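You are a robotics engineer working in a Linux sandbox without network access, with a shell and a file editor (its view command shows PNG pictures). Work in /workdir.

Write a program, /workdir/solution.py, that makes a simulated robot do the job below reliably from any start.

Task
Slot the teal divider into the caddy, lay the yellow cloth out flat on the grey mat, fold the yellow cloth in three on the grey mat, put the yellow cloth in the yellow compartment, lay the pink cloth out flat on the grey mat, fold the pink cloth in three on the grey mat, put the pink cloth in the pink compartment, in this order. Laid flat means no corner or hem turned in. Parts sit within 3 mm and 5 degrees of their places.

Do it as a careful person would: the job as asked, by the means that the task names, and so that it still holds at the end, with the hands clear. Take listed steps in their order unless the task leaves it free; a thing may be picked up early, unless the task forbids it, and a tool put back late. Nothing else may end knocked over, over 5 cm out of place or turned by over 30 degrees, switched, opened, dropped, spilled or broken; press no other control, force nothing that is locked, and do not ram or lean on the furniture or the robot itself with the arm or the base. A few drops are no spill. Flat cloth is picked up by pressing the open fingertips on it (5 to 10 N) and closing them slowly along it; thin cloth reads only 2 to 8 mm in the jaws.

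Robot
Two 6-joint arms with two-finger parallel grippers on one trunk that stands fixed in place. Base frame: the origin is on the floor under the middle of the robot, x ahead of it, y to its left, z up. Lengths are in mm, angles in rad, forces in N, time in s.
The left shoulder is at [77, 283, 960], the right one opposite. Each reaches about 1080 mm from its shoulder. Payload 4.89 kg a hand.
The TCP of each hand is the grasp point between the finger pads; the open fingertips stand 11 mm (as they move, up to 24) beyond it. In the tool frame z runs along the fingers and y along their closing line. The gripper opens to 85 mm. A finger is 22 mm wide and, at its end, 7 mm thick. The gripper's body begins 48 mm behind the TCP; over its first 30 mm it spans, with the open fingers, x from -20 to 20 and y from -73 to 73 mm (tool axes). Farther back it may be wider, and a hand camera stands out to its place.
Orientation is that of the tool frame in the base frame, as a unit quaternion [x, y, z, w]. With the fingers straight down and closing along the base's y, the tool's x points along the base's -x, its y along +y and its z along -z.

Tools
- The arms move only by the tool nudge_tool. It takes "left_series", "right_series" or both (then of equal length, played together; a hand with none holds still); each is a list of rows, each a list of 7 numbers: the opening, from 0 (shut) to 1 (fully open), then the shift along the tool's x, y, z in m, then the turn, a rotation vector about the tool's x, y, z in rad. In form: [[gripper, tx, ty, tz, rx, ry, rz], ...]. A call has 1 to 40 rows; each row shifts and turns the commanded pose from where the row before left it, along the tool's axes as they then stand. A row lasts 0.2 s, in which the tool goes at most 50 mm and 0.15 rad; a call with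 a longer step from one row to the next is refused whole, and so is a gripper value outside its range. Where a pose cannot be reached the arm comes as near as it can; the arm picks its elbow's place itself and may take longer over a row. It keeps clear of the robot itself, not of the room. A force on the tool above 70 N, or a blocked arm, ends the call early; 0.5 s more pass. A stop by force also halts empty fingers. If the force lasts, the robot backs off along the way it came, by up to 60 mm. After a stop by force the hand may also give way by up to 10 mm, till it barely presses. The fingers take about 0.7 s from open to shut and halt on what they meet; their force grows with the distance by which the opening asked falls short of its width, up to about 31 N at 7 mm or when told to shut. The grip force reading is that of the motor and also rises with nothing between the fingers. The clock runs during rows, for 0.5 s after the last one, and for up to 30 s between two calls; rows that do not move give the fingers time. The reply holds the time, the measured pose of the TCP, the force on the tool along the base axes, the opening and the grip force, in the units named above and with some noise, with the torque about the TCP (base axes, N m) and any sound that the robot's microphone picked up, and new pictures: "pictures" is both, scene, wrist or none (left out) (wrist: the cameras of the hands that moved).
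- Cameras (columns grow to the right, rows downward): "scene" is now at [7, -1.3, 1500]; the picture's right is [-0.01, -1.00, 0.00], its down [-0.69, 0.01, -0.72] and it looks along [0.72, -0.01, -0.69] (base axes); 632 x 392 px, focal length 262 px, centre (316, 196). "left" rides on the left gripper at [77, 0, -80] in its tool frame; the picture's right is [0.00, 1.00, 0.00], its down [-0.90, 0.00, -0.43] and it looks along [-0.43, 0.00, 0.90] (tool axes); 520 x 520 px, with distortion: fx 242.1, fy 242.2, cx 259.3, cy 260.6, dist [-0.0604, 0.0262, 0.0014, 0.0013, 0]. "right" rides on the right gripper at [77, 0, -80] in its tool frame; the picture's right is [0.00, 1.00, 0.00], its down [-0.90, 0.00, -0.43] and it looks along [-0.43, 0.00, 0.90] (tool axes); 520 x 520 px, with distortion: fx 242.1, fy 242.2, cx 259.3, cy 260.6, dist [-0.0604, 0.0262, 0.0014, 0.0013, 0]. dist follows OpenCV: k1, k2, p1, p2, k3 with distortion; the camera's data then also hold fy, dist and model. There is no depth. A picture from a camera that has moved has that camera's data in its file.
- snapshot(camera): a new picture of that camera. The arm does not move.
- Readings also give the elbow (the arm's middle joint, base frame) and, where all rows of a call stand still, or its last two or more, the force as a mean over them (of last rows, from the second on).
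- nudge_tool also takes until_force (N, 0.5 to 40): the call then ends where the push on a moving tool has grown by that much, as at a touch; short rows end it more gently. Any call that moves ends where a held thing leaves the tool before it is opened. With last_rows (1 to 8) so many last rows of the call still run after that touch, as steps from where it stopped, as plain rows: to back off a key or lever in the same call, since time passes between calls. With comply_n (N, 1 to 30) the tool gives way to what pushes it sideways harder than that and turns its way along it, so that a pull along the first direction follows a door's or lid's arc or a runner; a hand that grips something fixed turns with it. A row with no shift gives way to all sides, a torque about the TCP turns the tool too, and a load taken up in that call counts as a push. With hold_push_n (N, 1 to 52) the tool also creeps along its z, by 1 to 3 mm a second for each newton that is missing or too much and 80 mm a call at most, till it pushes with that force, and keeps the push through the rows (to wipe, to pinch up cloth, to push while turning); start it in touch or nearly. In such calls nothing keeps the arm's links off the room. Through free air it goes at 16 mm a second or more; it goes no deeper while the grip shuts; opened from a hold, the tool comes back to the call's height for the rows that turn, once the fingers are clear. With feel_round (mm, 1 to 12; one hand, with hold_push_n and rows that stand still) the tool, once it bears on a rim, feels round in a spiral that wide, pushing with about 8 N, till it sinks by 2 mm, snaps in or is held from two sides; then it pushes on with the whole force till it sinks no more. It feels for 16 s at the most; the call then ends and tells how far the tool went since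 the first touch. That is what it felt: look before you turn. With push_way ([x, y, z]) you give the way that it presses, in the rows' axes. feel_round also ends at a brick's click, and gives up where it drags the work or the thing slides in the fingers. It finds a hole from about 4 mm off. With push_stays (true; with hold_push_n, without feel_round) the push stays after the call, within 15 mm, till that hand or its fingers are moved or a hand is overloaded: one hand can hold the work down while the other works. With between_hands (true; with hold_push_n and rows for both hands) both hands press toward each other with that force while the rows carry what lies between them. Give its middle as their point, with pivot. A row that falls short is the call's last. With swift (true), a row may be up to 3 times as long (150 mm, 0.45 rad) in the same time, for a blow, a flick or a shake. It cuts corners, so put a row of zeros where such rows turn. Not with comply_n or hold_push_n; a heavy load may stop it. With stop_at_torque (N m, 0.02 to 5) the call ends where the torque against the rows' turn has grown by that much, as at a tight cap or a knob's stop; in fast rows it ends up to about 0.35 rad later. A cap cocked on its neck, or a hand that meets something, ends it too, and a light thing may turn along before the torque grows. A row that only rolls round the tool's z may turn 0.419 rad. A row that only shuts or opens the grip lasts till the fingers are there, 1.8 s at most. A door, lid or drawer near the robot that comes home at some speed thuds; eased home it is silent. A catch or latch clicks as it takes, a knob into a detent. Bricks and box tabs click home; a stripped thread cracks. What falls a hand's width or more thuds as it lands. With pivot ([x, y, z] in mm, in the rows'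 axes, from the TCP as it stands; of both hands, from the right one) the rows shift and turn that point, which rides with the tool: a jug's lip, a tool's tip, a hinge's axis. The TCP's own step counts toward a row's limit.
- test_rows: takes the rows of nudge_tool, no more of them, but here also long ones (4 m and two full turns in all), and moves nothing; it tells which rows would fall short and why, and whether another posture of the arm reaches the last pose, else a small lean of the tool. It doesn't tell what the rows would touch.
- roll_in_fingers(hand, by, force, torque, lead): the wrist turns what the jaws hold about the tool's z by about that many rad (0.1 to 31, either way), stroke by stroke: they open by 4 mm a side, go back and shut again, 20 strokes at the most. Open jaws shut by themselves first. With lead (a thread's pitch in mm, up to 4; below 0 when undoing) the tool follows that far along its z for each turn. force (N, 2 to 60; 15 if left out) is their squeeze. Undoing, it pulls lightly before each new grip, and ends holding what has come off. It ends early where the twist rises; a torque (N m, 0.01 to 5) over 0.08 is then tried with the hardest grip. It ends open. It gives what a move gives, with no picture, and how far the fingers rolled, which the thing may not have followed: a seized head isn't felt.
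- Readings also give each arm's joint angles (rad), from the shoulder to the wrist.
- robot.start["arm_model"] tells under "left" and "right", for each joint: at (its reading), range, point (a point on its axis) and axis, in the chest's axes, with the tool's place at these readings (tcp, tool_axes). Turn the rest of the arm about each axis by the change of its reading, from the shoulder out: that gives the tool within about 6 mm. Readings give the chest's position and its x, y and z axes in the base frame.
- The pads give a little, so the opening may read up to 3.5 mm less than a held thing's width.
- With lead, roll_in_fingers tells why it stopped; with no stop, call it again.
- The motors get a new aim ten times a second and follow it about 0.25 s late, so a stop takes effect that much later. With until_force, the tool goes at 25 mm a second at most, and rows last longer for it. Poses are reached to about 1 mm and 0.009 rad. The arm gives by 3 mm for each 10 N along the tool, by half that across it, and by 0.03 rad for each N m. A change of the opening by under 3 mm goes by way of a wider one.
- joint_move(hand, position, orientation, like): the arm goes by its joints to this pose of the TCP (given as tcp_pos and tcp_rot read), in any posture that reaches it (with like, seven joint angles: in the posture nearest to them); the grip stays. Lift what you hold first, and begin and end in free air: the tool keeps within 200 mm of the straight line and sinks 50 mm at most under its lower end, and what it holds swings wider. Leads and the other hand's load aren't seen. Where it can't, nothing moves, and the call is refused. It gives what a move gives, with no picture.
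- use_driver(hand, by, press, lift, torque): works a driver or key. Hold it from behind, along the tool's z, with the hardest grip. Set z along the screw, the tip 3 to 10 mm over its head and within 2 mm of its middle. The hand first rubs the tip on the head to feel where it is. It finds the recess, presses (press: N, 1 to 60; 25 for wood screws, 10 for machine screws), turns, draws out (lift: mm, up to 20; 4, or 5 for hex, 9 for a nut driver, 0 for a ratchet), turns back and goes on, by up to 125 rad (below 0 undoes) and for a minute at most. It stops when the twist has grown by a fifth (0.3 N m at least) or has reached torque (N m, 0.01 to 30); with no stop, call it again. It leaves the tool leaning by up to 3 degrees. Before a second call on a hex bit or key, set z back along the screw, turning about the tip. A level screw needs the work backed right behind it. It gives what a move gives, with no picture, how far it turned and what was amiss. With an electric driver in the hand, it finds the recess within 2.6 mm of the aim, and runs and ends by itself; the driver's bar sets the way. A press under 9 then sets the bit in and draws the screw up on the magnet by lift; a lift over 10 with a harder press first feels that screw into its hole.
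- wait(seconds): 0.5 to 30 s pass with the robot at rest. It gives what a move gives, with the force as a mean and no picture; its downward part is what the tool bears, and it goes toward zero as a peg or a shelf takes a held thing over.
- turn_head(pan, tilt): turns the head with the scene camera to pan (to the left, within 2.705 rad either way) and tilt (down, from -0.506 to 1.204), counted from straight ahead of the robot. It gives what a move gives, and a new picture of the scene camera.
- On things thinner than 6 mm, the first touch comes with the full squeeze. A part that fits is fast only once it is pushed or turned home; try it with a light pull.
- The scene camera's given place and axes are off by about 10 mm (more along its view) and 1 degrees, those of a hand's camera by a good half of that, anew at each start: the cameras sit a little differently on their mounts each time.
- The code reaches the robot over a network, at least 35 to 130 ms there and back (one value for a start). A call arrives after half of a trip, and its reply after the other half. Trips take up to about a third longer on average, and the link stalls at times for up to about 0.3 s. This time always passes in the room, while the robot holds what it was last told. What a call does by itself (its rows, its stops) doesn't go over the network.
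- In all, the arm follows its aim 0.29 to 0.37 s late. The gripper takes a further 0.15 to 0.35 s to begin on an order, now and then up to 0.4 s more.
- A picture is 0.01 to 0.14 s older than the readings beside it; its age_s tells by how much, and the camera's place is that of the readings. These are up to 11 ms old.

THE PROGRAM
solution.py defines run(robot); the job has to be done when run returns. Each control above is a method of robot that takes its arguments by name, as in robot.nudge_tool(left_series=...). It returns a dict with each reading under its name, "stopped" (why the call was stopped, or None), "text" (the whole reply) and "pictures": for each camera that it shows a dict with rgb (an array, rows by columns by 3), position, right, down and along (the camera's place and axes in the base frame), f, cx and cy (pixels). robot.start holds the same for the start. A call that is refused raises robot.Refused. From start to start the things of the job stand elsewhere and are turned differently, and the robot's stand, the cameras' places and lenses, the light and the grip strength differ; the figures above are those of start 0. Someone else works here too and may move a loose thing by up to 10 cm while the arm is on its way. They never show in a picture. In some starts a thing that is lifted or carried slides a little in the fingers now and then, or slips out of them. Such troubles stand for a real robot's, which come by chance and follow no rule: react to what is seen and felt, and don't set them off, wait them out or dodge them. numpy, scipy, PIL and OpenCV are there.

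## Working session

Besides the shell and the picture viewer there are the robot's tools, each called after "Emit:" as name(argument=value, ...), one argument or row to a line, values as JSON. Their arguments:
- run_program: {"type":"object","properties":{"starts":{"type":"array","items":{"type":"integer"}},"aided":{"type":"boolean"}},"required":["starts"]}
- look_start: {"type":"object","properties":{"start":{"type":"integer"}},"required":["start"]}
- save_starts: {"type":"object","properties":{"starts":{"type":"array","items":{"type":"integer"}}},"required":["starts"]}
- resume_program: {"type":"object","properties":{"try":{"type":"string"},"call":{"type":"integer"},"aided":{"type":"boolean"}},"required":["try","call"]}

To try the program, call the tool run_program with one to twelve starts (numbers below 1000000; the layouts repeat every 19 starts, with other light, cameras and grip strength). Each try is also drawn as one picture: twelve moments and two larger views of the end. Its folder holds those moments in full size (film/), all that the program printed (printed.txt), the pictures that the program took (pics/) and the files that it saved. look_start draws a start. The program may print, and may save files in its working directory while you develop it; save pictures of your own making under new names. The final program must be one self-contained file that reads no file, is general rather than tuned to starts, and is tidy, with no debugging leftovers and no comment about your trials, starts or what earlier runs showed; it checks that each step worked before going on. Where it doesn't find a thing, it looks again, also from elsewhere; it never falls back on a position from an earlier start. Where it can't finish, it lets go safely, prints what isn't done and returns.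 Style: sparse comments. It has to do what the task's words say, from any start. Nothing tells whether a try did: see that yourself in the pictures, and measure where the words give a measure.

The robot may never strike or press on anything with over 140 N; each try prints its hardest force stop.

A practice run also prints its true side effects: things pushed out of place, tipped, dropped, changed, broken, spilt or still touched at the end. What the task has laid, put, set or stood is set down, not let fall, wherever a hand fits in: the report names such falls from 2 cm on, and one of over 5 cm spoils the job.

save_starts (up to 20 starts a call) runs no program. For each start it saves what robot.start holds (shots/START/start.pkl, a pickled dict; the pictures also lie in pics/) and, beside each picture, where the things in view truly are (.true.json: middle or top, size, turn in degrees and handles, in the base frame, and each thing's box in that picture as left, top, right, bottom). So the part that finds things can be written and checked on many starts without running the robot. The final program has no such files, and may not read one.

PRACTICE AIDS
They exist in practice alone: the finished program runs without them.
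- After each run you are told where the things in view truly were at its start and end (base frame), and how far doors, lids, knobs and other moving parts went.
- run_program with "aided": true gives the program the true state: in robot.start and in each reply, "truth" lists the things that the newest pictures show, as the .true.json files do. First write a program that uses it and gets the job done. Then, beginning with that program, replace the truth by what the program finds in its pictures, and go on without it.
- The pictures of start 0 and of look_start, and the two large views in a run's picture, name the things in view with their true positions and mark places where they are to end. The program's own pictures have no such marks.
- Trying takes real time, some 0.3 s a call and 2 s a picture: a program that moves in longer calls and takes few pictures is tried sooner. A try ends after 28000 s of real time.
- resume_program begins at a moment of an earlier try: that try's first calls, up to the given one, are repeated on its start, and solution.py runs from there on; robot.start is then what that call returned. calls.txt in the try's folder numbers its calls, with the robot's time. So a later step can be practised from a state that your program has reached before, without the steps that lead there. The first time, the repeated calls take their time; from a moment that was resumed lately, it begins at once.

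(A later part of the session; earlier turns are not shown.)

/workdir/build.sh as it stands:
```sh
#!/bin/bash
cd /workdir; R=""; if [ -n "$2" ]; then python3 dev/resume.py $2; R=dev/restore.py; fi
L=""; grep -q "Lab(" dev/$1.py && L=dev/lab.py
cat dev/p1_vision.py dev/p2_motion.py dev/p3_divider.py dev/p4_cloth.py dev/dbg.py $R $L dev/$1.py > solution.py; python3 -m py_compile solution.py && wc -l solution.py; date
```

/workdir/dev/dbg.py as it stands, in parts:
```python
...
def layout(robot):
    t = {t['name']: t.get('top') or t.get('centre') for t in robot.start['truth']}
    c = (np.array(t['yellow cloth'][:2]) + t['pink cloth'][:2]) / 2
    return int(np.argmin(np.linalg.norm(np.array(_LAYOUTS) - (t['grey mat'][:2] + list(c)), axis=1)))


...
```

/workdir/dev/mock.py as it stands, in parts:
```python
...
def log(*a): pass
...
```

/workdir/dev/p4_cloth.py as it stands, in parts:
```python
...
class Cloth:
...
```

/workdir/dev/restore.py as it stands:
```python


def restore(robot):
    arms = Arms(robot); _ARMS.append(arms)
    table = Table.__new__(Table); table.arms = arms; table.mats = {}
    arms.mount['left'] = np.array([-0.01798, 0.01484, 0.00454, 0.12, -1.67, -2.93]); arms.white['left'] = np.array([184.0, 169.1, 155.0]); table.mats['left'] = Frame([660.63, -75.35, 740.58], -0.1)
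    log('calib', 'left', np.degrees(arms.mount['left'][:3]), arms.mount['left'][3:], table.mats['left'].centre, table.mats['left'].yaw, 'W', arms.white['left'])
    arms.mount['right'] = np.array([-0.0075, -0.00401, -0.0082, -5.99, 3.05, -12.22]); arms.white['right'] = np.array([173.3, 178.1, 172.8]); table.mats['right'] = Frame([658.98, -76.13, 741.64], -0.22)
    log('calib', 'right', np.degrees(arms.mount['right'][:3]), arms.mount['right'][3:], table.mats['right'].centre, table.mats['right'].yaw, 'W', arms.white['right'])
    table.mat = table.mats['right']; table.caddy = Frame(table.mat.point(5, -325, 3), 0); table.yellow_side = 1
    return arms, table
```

```bash
cd /workdir; sed -n 1,270p dev/p4_cloth.py
```

```text
# ---------------------------------------------------------------- the cloths

class Pincher:
    """Pinches, carries, lays down and draws cloth with one hand or both."""
    HELD = 0.8  # least opening that counts as cloth in the jaws
    PRESS = 9.0

    def __init__(self, arms):
        self.arms = arms

    def pose(self, h, point, yaw, gap):
        """Keeps the closing line level; to reach far, the hand leans about that line and turns a little."""
        options = []
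        for turn in (0, -15, 15, -30, 30, -45, 45):
            way = heading(yaw + turn)
            pose = self.arms.tips_at(h, point, yaw + turn, gap, way=way * np.sign(way @ self.arms.outward(h, point)))
            options.append((np.linalg.norm(pose.lean) + 0.35 * abs(turn), pose))
        return min(options, key=lambda o: o[0])[1]

    def hover(self, poses):
        arms = self.arms
        arms.rise(poses, min(p.pos[2] for p in poses.values()) + 70)
        arms.travel(**{h: [p.moved(110 * UP), p.moved(55 * UP)] for h, p in poses.items()})
        arms.settle(*poses)

    def press(self, hands, force, rows=10):
        self.arms.go(**{h: [self.arms.aim[h]] * rows for h in hands}, hold_push_n=force)

    def touch(self, poses, force, rows=10):
        """Sets the fingertips down; False if one of them met something above the cloth."""
        arms = self.arms
        arms.go(**{h: p.moved(4 * UP) for h, p in poses.items()}, step=12, until_force=4)
        self.press(poses, force, rows)
        heights = [arms.measured(h).tip[2] - p.tip[2] for h, p in poses.items()]
        log('  touch', np.array(heights), [(arms.force(h).round(1), arms.now[h + '_ft_torque']) for h in poses])
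        return max(heights) < 14

    def slide_finger(self, h, way, gaps):
        """Way points that move only the finger on the side `way`, while the other one stands still."""
        pose = self.arms.aim[h]
        line = pose.rot.apply([0, 1, 0])
        line = line * np.sign(line @ way)
        return [pose.but(gap=g).moved(line * (g - pose.gap) / 2 + 0.01 * k * UP) for k, g in enumerate(gaps)]

    def squeeze_again(self, hands, thickest):
        """Eases and shuts again jaws that a wad keeps apart, as these would not hold every layer."""
        arms = self.arms
        for _ in range(3):
            hands = [h for h in hands if arms.width(h) > thickest]
            if hands:
                arms.go(**{h: [arms.aim[h].but(gap=g).moved(0.01 * k * UP) for k, g in enumerate([arms.width(h) + 6] * 3 + [0] * 4)]
                           for h in hands}, hold_push_n=self.PRESS)
                log('NOTE squeezed', [arms.width(h) for h in hands])

    def pinch(self, poses, ways, thickest=np.inf):
        """Gathers the cloth under the fingertips from the side `ways`; a hand that misses tries further in."""
        arms, todo = self.arms, dict(poses)
        for _ in range(3):
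            if not self.touch(todo, self.PRESS):
                break
            arms.go(**{h: self.slide_finger(h, ways[h], [*np.arange(p.gap - 4, 0, -4), 0, 0, 0]) for h, p in todo.items()},
                    hold_push_n=self.PRESS)
            log('  shut', [(h, arms.width(h)) for h in todo])
            self.squeeze_again(todo, thickest)
            arms.go(**{h: arms.aim[h].moved(10 * UP) for h in todo}, step=10)
            log('  pinched', [(h, arms.width(h)) for h in todo])
            if max(map(arms.width, todo)) > thickest:
                arms.go(**{h: [arms.aim[h]] * 20 for h in todo})
                log('NOTE waited', [arms.width(h) for h in todo])
            todo = {h: p.moved(-5 * ways[h]) for h, p in todo.items() if arms.width(h) < self.HELD + 0.5}
            if not todo:
                for h in poses:
                    arms.holding[h] = self.HELD
                return True
            arms.go(**{h: [p.moved(16 * UP)] * 3 for h, p in todo.items()})
        self.let_go(poses, 40)
        return False

    def let_go(self, hands, gap):
        arms = self.arms
        for h in hands:
            arms.holding[h] = None
        arms.go(**{h: [arms.aim[h].but(gap=gap)] * 3 for h in hands})
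        arms.go(**{h: arms.aim[h].moved(70 * UP) for h in hands}, step=25)

    def smooth_out(self, ways, gap, shifts):
        """Presses the pinches down, opens them toward `ways` and draws the cloth on by `shifts`."""
        arms = self.arms
        for h in ways:
            arms.holding[h] = None
        self.press(ways, 5, 6)
        arms.go(**{h: self.slide_finger(h, way, [*np.arange(5, gap, 5), gap, gap]) for h, way in ways.items()}, hold_push_n=5)
        if max(np.linalg.norm(s) for s in shifts.values()) > 1:
            arms.go(**{h: arms.aim[h].moved(s) for h, s in shifts.items()}, step=6, hold_push_n=3)
        arms.go(**{h: arms.aim[h].moved(70 * UP) for h in ways}, step=25)

    def draw(self, points, shifts, yaw):
        """Pins the cloth with shut fingertips and draws it along."""
        arms = self.arms
        poses = {h: arms.tips_at(h, p, yaw - 90 * SIDE[h]) for h, p in points.items()}
        self.hover(poses)
        if self.touch(poses, 3, 8):
            arms.go(**{h: arms.aim[h].moved(s) for h, s in shifts.items()}, step=8, hold_push_n=3)
        arms.go(**{h: arms.aim[h].moved(70 * UP) for h in points}, step=25)


class Cloth:
    GAP = 30.0
    HEM = 12.0  # of cloth left outside a pinch at an edge
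    V = {}

    def __init__(self, table, name):
        self.table, self.arms, self.name = table, table.arms, name
        self.fingers = Pincher(self.arms)
        self.mat = table.mat
        self.place = None
        self.drawn_nearer = False

    def on_mat(self, point, margin=0.0):
        return bool((abs(self.mat.local(point)) < MAT_SIDE / 2 - margin).all())

    def find(self):
        table = self.table
        sheet = table.search(lambda view: find_sheet(view, self.name, self.mat.centre, np.array([420, 650]),
                                                     self.mat.z + 10, table.caddy, 2.5), ((0, 0), (0, 250), (150, 100)))
        if sheet is None:
            raise Failed(f'the {self.name} cloth was not found')
        self.place = sheet.frame.centre

    def look(self):
        """The cloth as the nearer hand's camera sees it from above."""
        arms, mat = self.arms, self.mat
        for attempt in range(6):
            if self.place is None:
                self.find()
            h = 'left' if self.place[1] > mat.centre[1] + 90 else 'right'
            z = mat.z + (1 if self.on_mat(self.place) else 8)
            aside = Pose(at(self.place, mat.z + 220) + [-60, -330 * SIDE[h], 0], arms.aim[OTHER[h]].yaw)
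            arms.rise(HANDS, mat.z + 100)
            arms.travel(**{h: camera_on(at(self.place, z), 0, 370, 5), OTHER[h]: aside})
            sheet = find_sheet(arms.look(h), self.name, self.place, 260, z, self.table.caddy)
            if sheet is None:
                self.place = None
                continue
            centred = np.linalg.norm(at(sheet.frame.centre - self.place, 0)) < 55
            self.place = sheet.frame.centre
            if centred:
                show(self, sheet)
                return sheet
        raise Failed(f'the {self.name} cloth could not be seen')

    def unmoved(self, sheet, h):
        """Whether the outline under this hand still lies where it was seen."""
        plan = Plan(self.arms.look(h), self.arms.aim[h].tip, 60, sheet.plan.z, 2.0)
        differs = coloured(plan.rgb, self.name) != (sheet.covers(plan.grid) > 0.5)
        log('  unmoved', differs[tones(plan.rgb)[2] > 0.25].mean())
        return differs[tones(plan.rgb)[2] > 0.25].mean() < 0.3

    def is_flat(self, sheet, bluntest):
        return (np.sqrt(sheet.area) > 0.975 * CLOTH and sheet.sides().min() > 0.96 * CLOTH
                and all(sheet.corner_angle(*c) < bluntest and self.on_mat(sheet.corner(*c), 4) for c in CORNERS))

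    def take(self, sheet, poses, ways, **options):
        """Pinches at these poses; notes the line between the hands and how they are turned against it."""
        arms = self.arms
        self.fingers.hover(poses)
        if not self.unmoved(sheet, 'right') or not self.fingers.pinch(poses, ways, **options):
            return False
        a, b = (arms.aim[h].tip for h in HANDS)
        self.line, self.span = Frame(at((a + b) / 2, self.mat.z), bearing(a - b) - 90), np.linalg.norm(at(a - b, 0))
        return True

    def held_at(self, frame, u, z, lean=0.0, apart=0.0):
        """The hands' poses with the held line across a frame; the fingers lean along its u, or the wrists apart."""
        return {h: self.arms.tips_at(h, frame.point(u, SIDE[h] * self.span / 2, z), frame.yaw + self.turn[h], 0,
                                     (lean + apart * (-25 if h == 'left' else 12)) * frame.u) for h in HANDS}

    def follow(self, path, **options):
        return self.arms.go(**{h: [poses[h] for poses in path] for h in HANDS}, **options)

    def carry(self, frame, end, path, **options):
        """Moves the held line through (advance, height, lean of the fingers ahead) points toward this end of a frame."""
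        return self.follow([self.held_at(frame, end * u, z, end * lean) for u, z, lean in path], **options)

    def edge_poses(self, sheet, end):
        """Pinches across the edge at its two corners, with both fingertips on the cloth and clear of a tub's walls."""
        corners = {h: sheet.corner(end, SIDE[h]) for h in HANDS}
        edge = Frame(corners['right'], bearing(corners['left'] - corners['right']) - 90)
        walled = not self.on_mat(sheet.frame.centre)
        poses = {}
        for h in HANDS:
            for more in range(0, 40, 2):
                point = corners[h] - end * (self.HEM + 4 * walled + self.GAP / 2) * edge.u - SIDE[h] * (15 + more) * edge.v
                pose = self.fingers.pose(h, at(point, self.mat.z + 2 + 2 * walled), edge.yaw - 90 * SIDE[h], self.GAP)
                pads = [point + pose.rot.apply([x, y * (self.GAP / 2 + 3), 0]) for x in (-7, 7) for y in (-1, 1)]
                room = sheet.size[1] / 2 - abs(sheet.frame.local(point)[1])
                needed = 23 + 0.55 * np.linalg.norm(pose.lean) + 0.25 * abs(wrap(pose.yaw - sheet.frame.yaw + 90, 180))
                if sheet.covers(pads).min() > 0.5 and room >= walled * needed:
                    break
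            poses[h] = pose
            log('  take', h, corners[h], more, pose.yaw, pose.lean)
        return poses, edge

    def best_end(self, sheet):
        """The edge within reach that is longest and has the squarest corners."""
        def merit(end):
            corner = self.arms.tips_at('right', sheet.corner(end, -1), 90)
            return (min(sheet.squareness(end, side) for side in (-1, 1)) + sheet.edge_length(end) / 500
                    - (np.linalg.norm(corner.lean) > 55))
        return max((-1, 1), key=merit)

    def draw_nearer(self, sheet):
        """The left hand draws the near corners to where the right hand reaches them too."""
        self.arms.park('right')
        frame = sheet.frame
        for side in (-1, 1):
            corner = frame.local(sheet.corner(-1, side))
            point = frame.point(corner[0] + 14, side * min(side * corner[1] - 14, sheet.size[1] / 2 - 25))
            self.fingers.draw({'left': at(point, self.mat.z + 4)}, {'left': -105 * frame.u}, frame.yaw)
        self.drawn_nearer = True

    def lay(self, sheet, end):
        """Lifts the cloth by an edge, pulls that taut and draws the cloth out over the mat."""
        arms, mat = self.arms, self.mat
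        poses, edge = self.edge_poses(sheet, end)
        if end < 0 and np.linalg.norm(poses['right'].lean) > 22 and not self.drawn_nearer:
            self.draw_nearer(sheet)
            return False
        if not self.take(sheet, poses, {h: end * edge.u for h in HANDS}):
            return False
        self.turn = {h: poses[h].yaw - edge.yaw for h in HANDS}
        hang = CLOTH - self.HEM - self.GAP
        self.carry(self.line, end, [(-10, 50, 0), (-90, hang + 45, 0)], step=35)
        self.carry(mat, end, [(-150, hang + 45, 0)], step=40)
        self.span = CLOTH
        self.carry(mat, end, [(-150, hang + 45, 0)], step=4, until_force=3)
        self.span = np.linalg.norm(arms.aim['left'].tip - arms.aim['right'].tip) - 4
        log('  span', self.span)
        last = 150 - self.HEM - self.GAP
        self.carry(mat, end, [(-150, hang + 5, 0), (-105, hang - 35, 22), (0, hang / 2, 45), (last - 30, 36, 45), (last - 5, 24, 45)], step=30)
        self.carry(mat, end, [(last - 9, 9, 32), (last - 13, 6, 0)], step=8)
        self.fingers.smooth_out({h: end * mat.u for h in HANDS}, 40, {h: 13 * end * mat.u + 3 * SIDE[h] * mat.v for h in HANDS})
        self.place = mat.point(20 * end, 0)
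        return True

    def draw_edge(self, sheet, end):
        """Draws the two corners at this end apart and along the mat, which pulls the wrinkles out."""
        frame, mat = sheet.frame, self.mat
        points = {h: at(sheet.corner(end, SIDE[h]) - 13 * end * frame.u - 15 * SIDE[h] * frame.v, mat.z + 2) for h in HANDS}
        goals = {h: mat.point(147 if end > 0 else -134, SIDE[h] * (max(sheet.edge_length(end), CLOTH) / 2 - 14), 2) for h in HANDS}
        self.fingers.draw(points, {h: goals[h] - points[h] for h in HANDS}, frame.yaw)
        self.place = mat.point(25 * end, 0)

    def spread(self, sheet):
        """Lays the cloth out anew while it has folds, and draws it to and fro while it has only wrinkles."""
        end, strokes, laid = 0, 0, []
        for tries in range(24):
            if end <= 0 and self.is_flat(sheet, 117 if tries < 5 else 123):
                return sheet
            on_mat = self.on_mat(sheet.frame.centre, 80) and np.sqrt(sheet.area) > 0.7 * CLOTH
            nearly = np.sqrt(sheet.area) > 0.925 * CLOTH and sheet.sides().min() > 0.86 * CLOTH
            best = self.best_end(sheet)
            whole = sheet.edge_length(best) > 0.94 * CLOTH and max(sheet.corner_angle(best, side) for side in (-1, 1)) < 115
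            if end and on_mat and nearly and strokes < 4 + (end > 0):
                end, strokes = -end, strokes + 1
                self.draw_edge(sheet, end)
            elif end and on_mat and not whole and strokes < 1:
                end, strokes = best, strokes + 1
```

```bash
cd /workdir; sed -n 271,520p dev/p4_cloth.py; cat dev/sum.py; cat dev/e18.py
```

```text
                self.draw_edge(sheet, end)
            else:
                best = -best if laid[-2:] == [best] * 2 and on_mat else best
                end, strokes = best * self.lay(sheet, best), 0
                laid += [best] if on_mat else []
            sheet = self.look()
        raise Failed(f'the {self.name} cloth could not be laid flat')

    def fold(self, sheet):
        """Pinches the near crease and lays it on the far edge, so that three panels lie on each other."""
        arms, fingers, frame = self.arms, self.fingers, sheet.frame
        poses, goals, gap = {}, {}, self.V.get('fgap', 30)
        for h in HANDS:
            near, far = (sheet.corner(end, SIDE[h]) for end in (-1, 1))
            point = near + (far - near) / 3 - self.V.get('recess', 3) / 1.5 * frame.u - 17 * SIDE[h] * frame.v
            for _ in range(20):
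                if sheet.covers([point + 14 * SIDE[h] * frame.v + k * frame.u for k in (-20, 20)]).min() > 0.5:
                    break
                point = point - 2 * SIDE[h] * frame.v
            poses[h] = fingers.pose(h, at(point, self.mat.z + 2), frame.yaw - 90 * SIDE[h], gap)
            goals[h] = frame.point(frame.local(far)[0] - gap / 2, frame.local(point)[1] + SIDE[h])
        if not self.take(sheet, poses, {h: -frame.u for h in HANDS}):
            return False
        starts = {h: at(arms.aim[h].tip, frame.z) for h in HANDS}
        self.follow([{h: arms.tips_at(h, starts[h] + share * (goals[h] - starts[h]) + z * UP, poses[h].yaw, 0,
                                      -36 * lean * frame.u, frame.u) for h in HANDS}
                     for share, z, lean in ((0.06, 24, 0), (0.25, 52, 0), (0.5, 62, 0.2), (0.78, 46, 0.6), (1, 12, 1))], step=12)
        log('  folded', [arms.aim[h].lean for h in HANDS])
        arms.holding = {h: None for h in HANDS}
        self.follow([{h: arms.aim[h].but(gap=g).moved(UP * g / 3) for h in HANDS} for g in (10, 20, 20, 20)])
        self.follow([{h: arms.tips_at(h, arms.aim[h].tip + z * UP + u * frame.u, poses[h].yaw, 20, arms.aim[h].lean, frame.u) for h in HANDS}
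                     for u, z in ((26, 5), (34, 60))], step=10)
        self.place = frame.point(80, 0)
        return True

    def is_folded(self, sheet):
        width = sheet.area / sheet.size[1]
        return (0.28 * CLOTH < width < 0.41 * CLOTH and sheet.size[0] < 0.45 * CLOTH and 0.93 * CLOTH < sheet.size[1] < 1.12 * CLOTH
                and all(self.on_mat(sheet.corner(*c)) for c in CORNERS))

    def compartment(self):
        """The compartment's floor, with u across it."""
        table = self.table
        side = table.yellow_side * (1 if self.name == 'yellow' else -1)
        return Frame(table.caddy.point(0, 65 * side), table.caddy.yaw + 90)

    def take_strip(self, sheet):
        """Pushes the lower crease and the upper hem together into the jaws, near both ends of the folded cloth."""
        frame, poses = sheet.frame, {}
        outline = frame.local(sheet.outline)
        gap, clear, tilt = self.V.get('gap', 40), self.V.get('clear', 3), self.V.get('tilt', 7)
        for h in HANDS:
            v = SIDE[h] * 110
            u = outline[abs(outline[:, 1] - v) < 11, 0].min()
            poses[h] = self.arms.tips_at(h, at(frame.point(u - clear + gap / 2, v), self.mat.z + 3), frame.yaw - 90, gap, tilt * frame.u)
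        self.turn = {h: -90 for h in HANDS}
        self.drop = sheet.area / sheet.size[1] + clear - gap
        return self.take(sheet, poses, {h: -frame.u for h in HANDS}, thickest=6.5)

    def hanging_length(self):
        """How far the cloth hangs down between the hands, as the head's camera sees it."""
        a, b = (self.arms.aim[h].tip for h in HANDS)
        view = self.arms.look('scene')
        seen = coloured(view.sample(np.linspace(a, b, 40)[None, 4:-4] - np.arange(-40, 280, 4)[:, None, None] * UP), self.name)
        curtain(view, a, b)
        return 4 * (seen.mean(1) > 0.2).sum()

    def compartment_below(self, goal):
        """Whether the right camera sees the floor's far outer corner where it is expected."""
        view = self.arms.look('right')
        shares = [[coloured(view.sample(np.linspace(goal.point(*a), goal.point(*b), 20)[None]), self.name).mean()
                   for a, b in (((-60 + d, 0), (-60 + d, -120)), ((-45, -147 + d), (-10, -147 + d)))] for d in (12, -12)]
        log('  below', shares)
        return min(shares[0]) > 0.7 and max(shares[1]) < 0.3

    def turning(self, goal, z):
        """The way from above the mat to above the compartment; the left hand leans aside to make room."""
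        line = self.line
        frames = [Frame(line.centre + t * (goal.centre - line.centre), line.yaw + t * (goal.yaw - line.yaw)) for t in np.linspace(0, 1, 6)]
        return [self.held_at(frame, 42, z, 0, min(k / 3, 1)) for k, frame in enumerate(frames)]

    def held_in(self, goal, u, z):
        """Poses within the compartment; where the left hand has to lean far, it stays back and above the divider."""
        for back in range(0, 80, 4):
            left = self.held_at(goal, u + back, z, 0, 1)['left']
            lean = np.linalg.norm(left.lean)
            if lean < 52:
                break
        least = goal.z + 9 + 1.4 * max(lean - 27, 0)
        return {'left': left.moved(UP * max(least - left.tip[2], 0)), 'right': self.held_at(goal, u, z, 0, 1)['right']}

    def store(self, sheet):
        """Carries the folded cloth hanging from its long side and lays it down across the compartment."""
        arms, goal = self.arms, self.compartment()
        if not self.take_strip(sheet):
            return False
        self.span += 2
        self.carry(self.line, 1, [(6, 26, 0), (36, 60, 0), (42, 190, 0)], step=15)
        length = self.hanging_length()
        log('  hanging', length, self.drop)
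        if length > CLOTH / 2:
            self.put_back()
            return False
        way = self.turning(goal, 140)
        arrived = self.follow(way, step=25) or (not arms.now['stopped'] and self.follow(way[-1:], step=12))
        log('  carried', arrived, [arms.width(h) for h in HANDS], arms.aim['left'].lean)
        if not arrived or not self.compartment_below(goal):
            self.follow(way[::-1], step=25)
            self.put_back(CLOTH / 3)
            return False
        last = self.V.get('last', 38) - self.drop
        path = [self.held_in(goal, u, z) for u, z in ((47, self.drop + 33), (19, 44), (last, 9))]
        log('  lowered', self.follow(path[:1], step=15), self.follow(path[1:], step=8, until_force=4), arms.aim['left'].lean,
            [goal.local(arms.measured(h).tip).round().tolist() + [round(arms.measured(h).tip[2] - goal.z)] for h in HANDS])
        self.release('right', goal)
        arms.go(right=arms.tips_at('right', goal.point(-130, -110, 200), arms.aim['right'].yaw, 14), step=30)
        arms.go(left=arms.tips_at('left', arms.aim['left'].tip, arms.aim['left'].yaw), until_force=5)
        log('  upright', arms.aim['left'].lean)
        self.release('left', goal)
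        arms.go(left=arms.in_reach('left', arms.aim['left'].moved(150 * goal.u + 40 * UP)), step=30)
        return True

    def release(self, h, goal):
        """Opens the leading finger and leaves upward past the pinched cloth, so that this falls ahead."""
        arms = self.arms
        arms.holding[h] = None
        arms.go(**{h: self.fingers.slide_finger(h, -goal.u, [7, 14, 14, 14])})
        pose = arms.aim[h]
        arms.go(**{h: [arms.tips_at(h, pose.tip - 12 * goal.u + z * UP, pose.yaw, 14, pose.lean) for z in (30, 90)]}, step=12)

    def put_back(self, length=CLOTH):
        """Draws whatever hangs from the hands out over the mat and lets go."""
        arms, mat = self.arms, self.mat
        hands = [h for h in HANDS if arms.holding[h] is not None]
        self.place = None
        try:
            arms.park(*set(HANDS) - set(hands))
            if len(hands) == 2:
                self.carry(mat, -1, [(-length / 2 - 10, max(length, 130), 0), (length / 2 - 10, 10, 0)], step=25)
            elif hands:
                h, = hands
                arms.rise(hands, mat.z + 400)
                arms.go(**{h: [arms.tips_at(h, mat.point(u, 0, z), arms.aim[h].yaw) for u, z in ((150, 380), (150, 310), (-130, 10))]}, step=25)
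        except Slipped:
            return self.put_back()
        if hands:
            self.fingers.smooth_out({h: -mat.u for h in hands}, 40, {h: 0 * UP for h in hands})
            self.place = mat.centre

    def view_caddy(self, must_find=True):
        """A picture of the caddy from above, which also updates where it stands."""
        arms, table = self.arms, self.table
        for _ in range(3):
            arms.rise(HANDS, self.mat.z + 110)
            arms.travel(left=Pose(self.mat.point(-60, 150, 250), arms.aim['left'].yaw))
            arms.travel(right=camera_at(table.caddy.point(-25, 0, 300), table.caddy.yaw, 12))
            view = arms.look('right')
            found = rough_caddy(view, self.mat.centre)
            if found is not None:
                fit = fit_caddy(view, *found)
                log('  caddy', table.caddy.local(found[0].centre), fit and table.caddy.local(fit.centre))
                shift = np.linalg.norm(found[0].centre - table.caddy.centre)
                table.caddy = fit or found[0]
                if shift < 25:
                    return view
            elif must_find:
                table.find_caddy()
            else:
                return view
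        raise Failed('the caddy could not be seen')

    def floor_shades(self, view):
        """The log brightness all over the compartment's floor."""
        goal = self.compartment()
        u, v = np.meshgrid(np.arange(-52, 53, 2.0), np.arange(-140, 141, 2.0))
        rgb = view.sample(goal.point(0, 0, 5) + u[..., None] * goal.u + v[..., None] * goal.v)
        return cv2.blur(np.log(rgb.mean(-1) + 0.02), (3, 3))

    def is_stored(self, empty):
        """Whether the cloth lies wholly in its compartment; one that hangs over a wall is taken out again."""
        view = self.view_caddy(must_find=False)
        goal = self.compartment()
        change = np.ptp(np.percentile(self.floor_shades(view) - empty, (5, 95)))
        plan = Plan(view, goal.centre, 230, goal.z + Divider.RIM, 2.0)
        outside = blobs(coloured(plan.rgb, self.name) & (abs(goal.local(plan.grid)) > [66, 155]).any(-1), 50, 2)
        picture(Plan(view, goal.centre, 260, goal.z + 5), 'caddy')
        log('STORED', change, [4 * int(b.sum()) for b in outside], [(Frame(goal.centre, goal.yaw - 90).local(t['corners']).round().astype(int).tolist(), t['top_z'] - 743) for t in self.arms.truth if t['name'] == self.name + ' cloth'])
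        self.place = None
        if change > 0.16 and outside:
            self.take_out()
        return change > 0.16 and not outside

    def take_out(self):
        goal = self.compartment()
        for v in (0, 90, -90):
            poses = {'right': self.fingers.pose('right', goal.point(0, v, 3), goal.yaw, self.GAP)}
            self.fingers.hover(poses)
            if self.fingers.pinch(poses, {'right': goal.v}):
                return self.put_back()

    def put_away(self):
        folded = False
        for _ in range(14):
            try:
                empty = self.floor_shades(self.view_caddy()) if folded else None
                sheet = self.look()
                if not (folded and self.is_folded(sheet)):
                    folded = self.fold(self.spread(sheet))
                elif self.store(sheet) and self.is_stored(empty):
                    return
            except Slipped:
                self.put_back()
        raise Failed(f'the {self.name} cloth could not be folded and put away')


# ---------------------------------------------------------------- the job

def clear_hands(arms, table):
    """Sets down on the mat whatever is still held, and parks the hands."""
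    held = [h for h in HANDS if arms.holding[h] is not None]
    if held:
        arms.holding.update({h: -np.inf for h in held})
        arms.rise(held, table.mat.z + 160)
        arms.park(*set(HANDS) - set(held))
        arms.travel(**{h: Pose(table.mat.point(0, 100 * SIDE[h], 160), 0, -40 * SIDE[h] * table.mat.v) for h in held})
        arms.set_down({h: arms.aim[h].moved(-140 * UP) for h in held})
    arms.park(*HANDS)


def run(robot):
    arms, table = Arms(robot), None
    _ARMS.append(arms)
    steps = {'slot the divider into the caddy': lambda: Divider(table).slot_in(),
             'lay out, fold and store the yellow cloth': lambda: Cloth(table, 'yellow').put_away(),
             'lay out, fold and store the pink cloth': lambda: Cloth(table, 'pink').put_away()}
    try:
        table = Table(arms)
        for step in list(steps):
            steps[step]()
            del steps[step]
    except (Failed, robot.Refused) as reason:
        log('FAILED', reason)
        print(f'Stopped: {reason}. Not done: {"; ".join(steps)}.')
    clear_hands(arms, table)
import sys,glob,re
for d in sorted(glob.glob(f'runs/{sys.argv[1]}_start*'),key=lambda s:int(s.split('start')[1])):
    if sys.argv[2:] and d.split('start')[1] not in sys.argv[2:]: continue
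    out=[]
    try: lines=open(d+'/log.txt').readlines()
    except OSError: continue
    for l in lines:
        w=re.sub(r"np.float64|np.int64|array|[][(),']",' ',l).split()
        if len(w)<2: continue
        k=w[1]
        if k=='VARIANT': out.append(' '.join(w[2:]))
        elif k=='SHEET': out.append(f"#{w[2]}:{w[w.index('side')+1]}"+(f"/{max(map(int,w[w.index('ang')+1:w.index('ang')+5]))}" if int(w[w.index('side')+1])>245 else ''))
        elif k=='span': out.append(f'LAY{float(w[2]):.0f}')
        elif k=='pinched' and min(float(x) for x in w[3::2])<1.3: out.append('miss')
        elif k=='folded': out.append('FOLD')
        elif k=='hanging': out.append(f'hang{w[2]}')
        elif k=='seated': out.append(f'seated@{w[0]}')
        elif k in('LOST','FAILED','CADDY','STORED','NOTE'): out.append(' '.join(w[1:])+('\n    ' if k=='CADDY' else ''))
    print(d.split('start')[1],*out,'END',w[0])

def run(robot):
    arms = Arms(robot); _ARMS.append(arms)
    k = layout(robot)
    Cloth.V = {0: dict(sweep=10), 12: dict(smooth=30), 7: dict(sweep=7), 2: dict(sweep=10), 4: dict(smooth=30, sweep=10), 6: dict(sweep=13, last=28), 14: dict(sweep=10),
               5: dict(sweep=10, last=28), 17: dict(sweep=7, last=28), 13: dict(smooth=22, last=28), 16: dict(smooth=36, last=42), 1: dict(sweep=7)}.get(k, {})
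    log('VARIANT', k, Cloth.V)
    table = Table(arms)
    Divider(table).slot_in()
    for name in ('yellow', 'pink'):
        cloth = Cloth(table, name)
        try:
            cloth.put_away()
        except Failed as e:
            log('FAILED', e)
            return
        in_caddy(cloth)
        cloth.view_caddy()
```

```bash
cd /workdir; cat > dev/e21.py <<'EOF'

_run = run


def run(robot):
    k = layout(robot)
    Cloth.V = {0: dict(gap=36), 3: dict(gap=36, fgap=36), 7: dict(fgap=36), 10: dict(gap=36), 14: dict(gap=36, fgap=36), 17: dict(fgap=36), 18: dict(gap=36, fgap=36), 9: dict(gap=36)}.get(k, {})
    log('VARIANT', k, Cloth.V)
    _run(robot)
EOF
python3 dev/mock.py 0 2 4 12 14 17 | tail -20; ./build.sh e21
```

```text
0 lay: clr 43 reach 8 wx 128 | store: clr 77 reach 6 wx 123 | lay: clr 395 reach 144 wx 39 | relay: clr 145 reach 4 wx 147 | fold: clr 141 reach 8 wx 160 | store: clr 77 reach 8 wx 142 | back: clr 77 reach 11 wx 117 | one: clr 79 reach 16 wx 47 |
2 lay: clr 55 reach -13 wx 128 | store: clr 77 reach -9 wx 123 | lay: clr 68 reach -2 wx 161 | relay: clr 145 reach -18 wx 161 | fold: clr 141 reach 9 wx 186 | store: clr 77 reach 7 wx 169 | back: clr 77 reach 9 wx 117 | one: clr 79 reach 10 wx 18 |
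4 lay: clr 54 reach 81 wx 128 | store: clr 62 reach 9 wx 123 | lay: clr 55 reach 17 wx 205 | relay: clr 145 reach 36 wx 205 | fold: clr 141 reach 12 wx 286 | store: clr 77 reach 9 wx 276 | back: clr 77 reach 50 wx 117 | one: clr 79 reach 11 wx 127 |
12 lay: clr 31('w2', 'w2') reach 9 wx 128 | store: clr 67 reach 43 wx 122 | lay: clr 395 reach 174 wx 71 | relay: clr 145 reach 10 wx 191 | fold: clr 141 reach 10 wx 213 | store: clr 77 reach 3 wx 203 | back: clr 77 reach 43 wx 117 | one: clr 79 reach 9 wx 116 |
14 lay: clr 55 reach 53 wx 128 | store: clr 77 reach 5 wx 123 | lay: clr 55 reach 10 wx 191 | relay: clr 145 reach 10 wx 191 | fold: clr 141 reach 10 wx 213 | store: clr 77 reach 4 wx 203 | back: clr 77 reach 11 wx 117 | one: clr 79 reach 15 wx 65 |
17 lay: clr 45 reach 9 wx 128 | store: clr 77 reach 14 wx 123 | lay: clr 395 reach 146 wx 38 | relay: clr 145 reach 4 wx 147 | fold: clr 141 reach 9 wx 160 | store: clr 77 reach 9 wx 142 | back: clr 77 reach 19 wx 117 | one: clr 79 reach 9 wx 67 |
1615 solution.py
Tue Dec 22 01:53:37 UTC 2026
```

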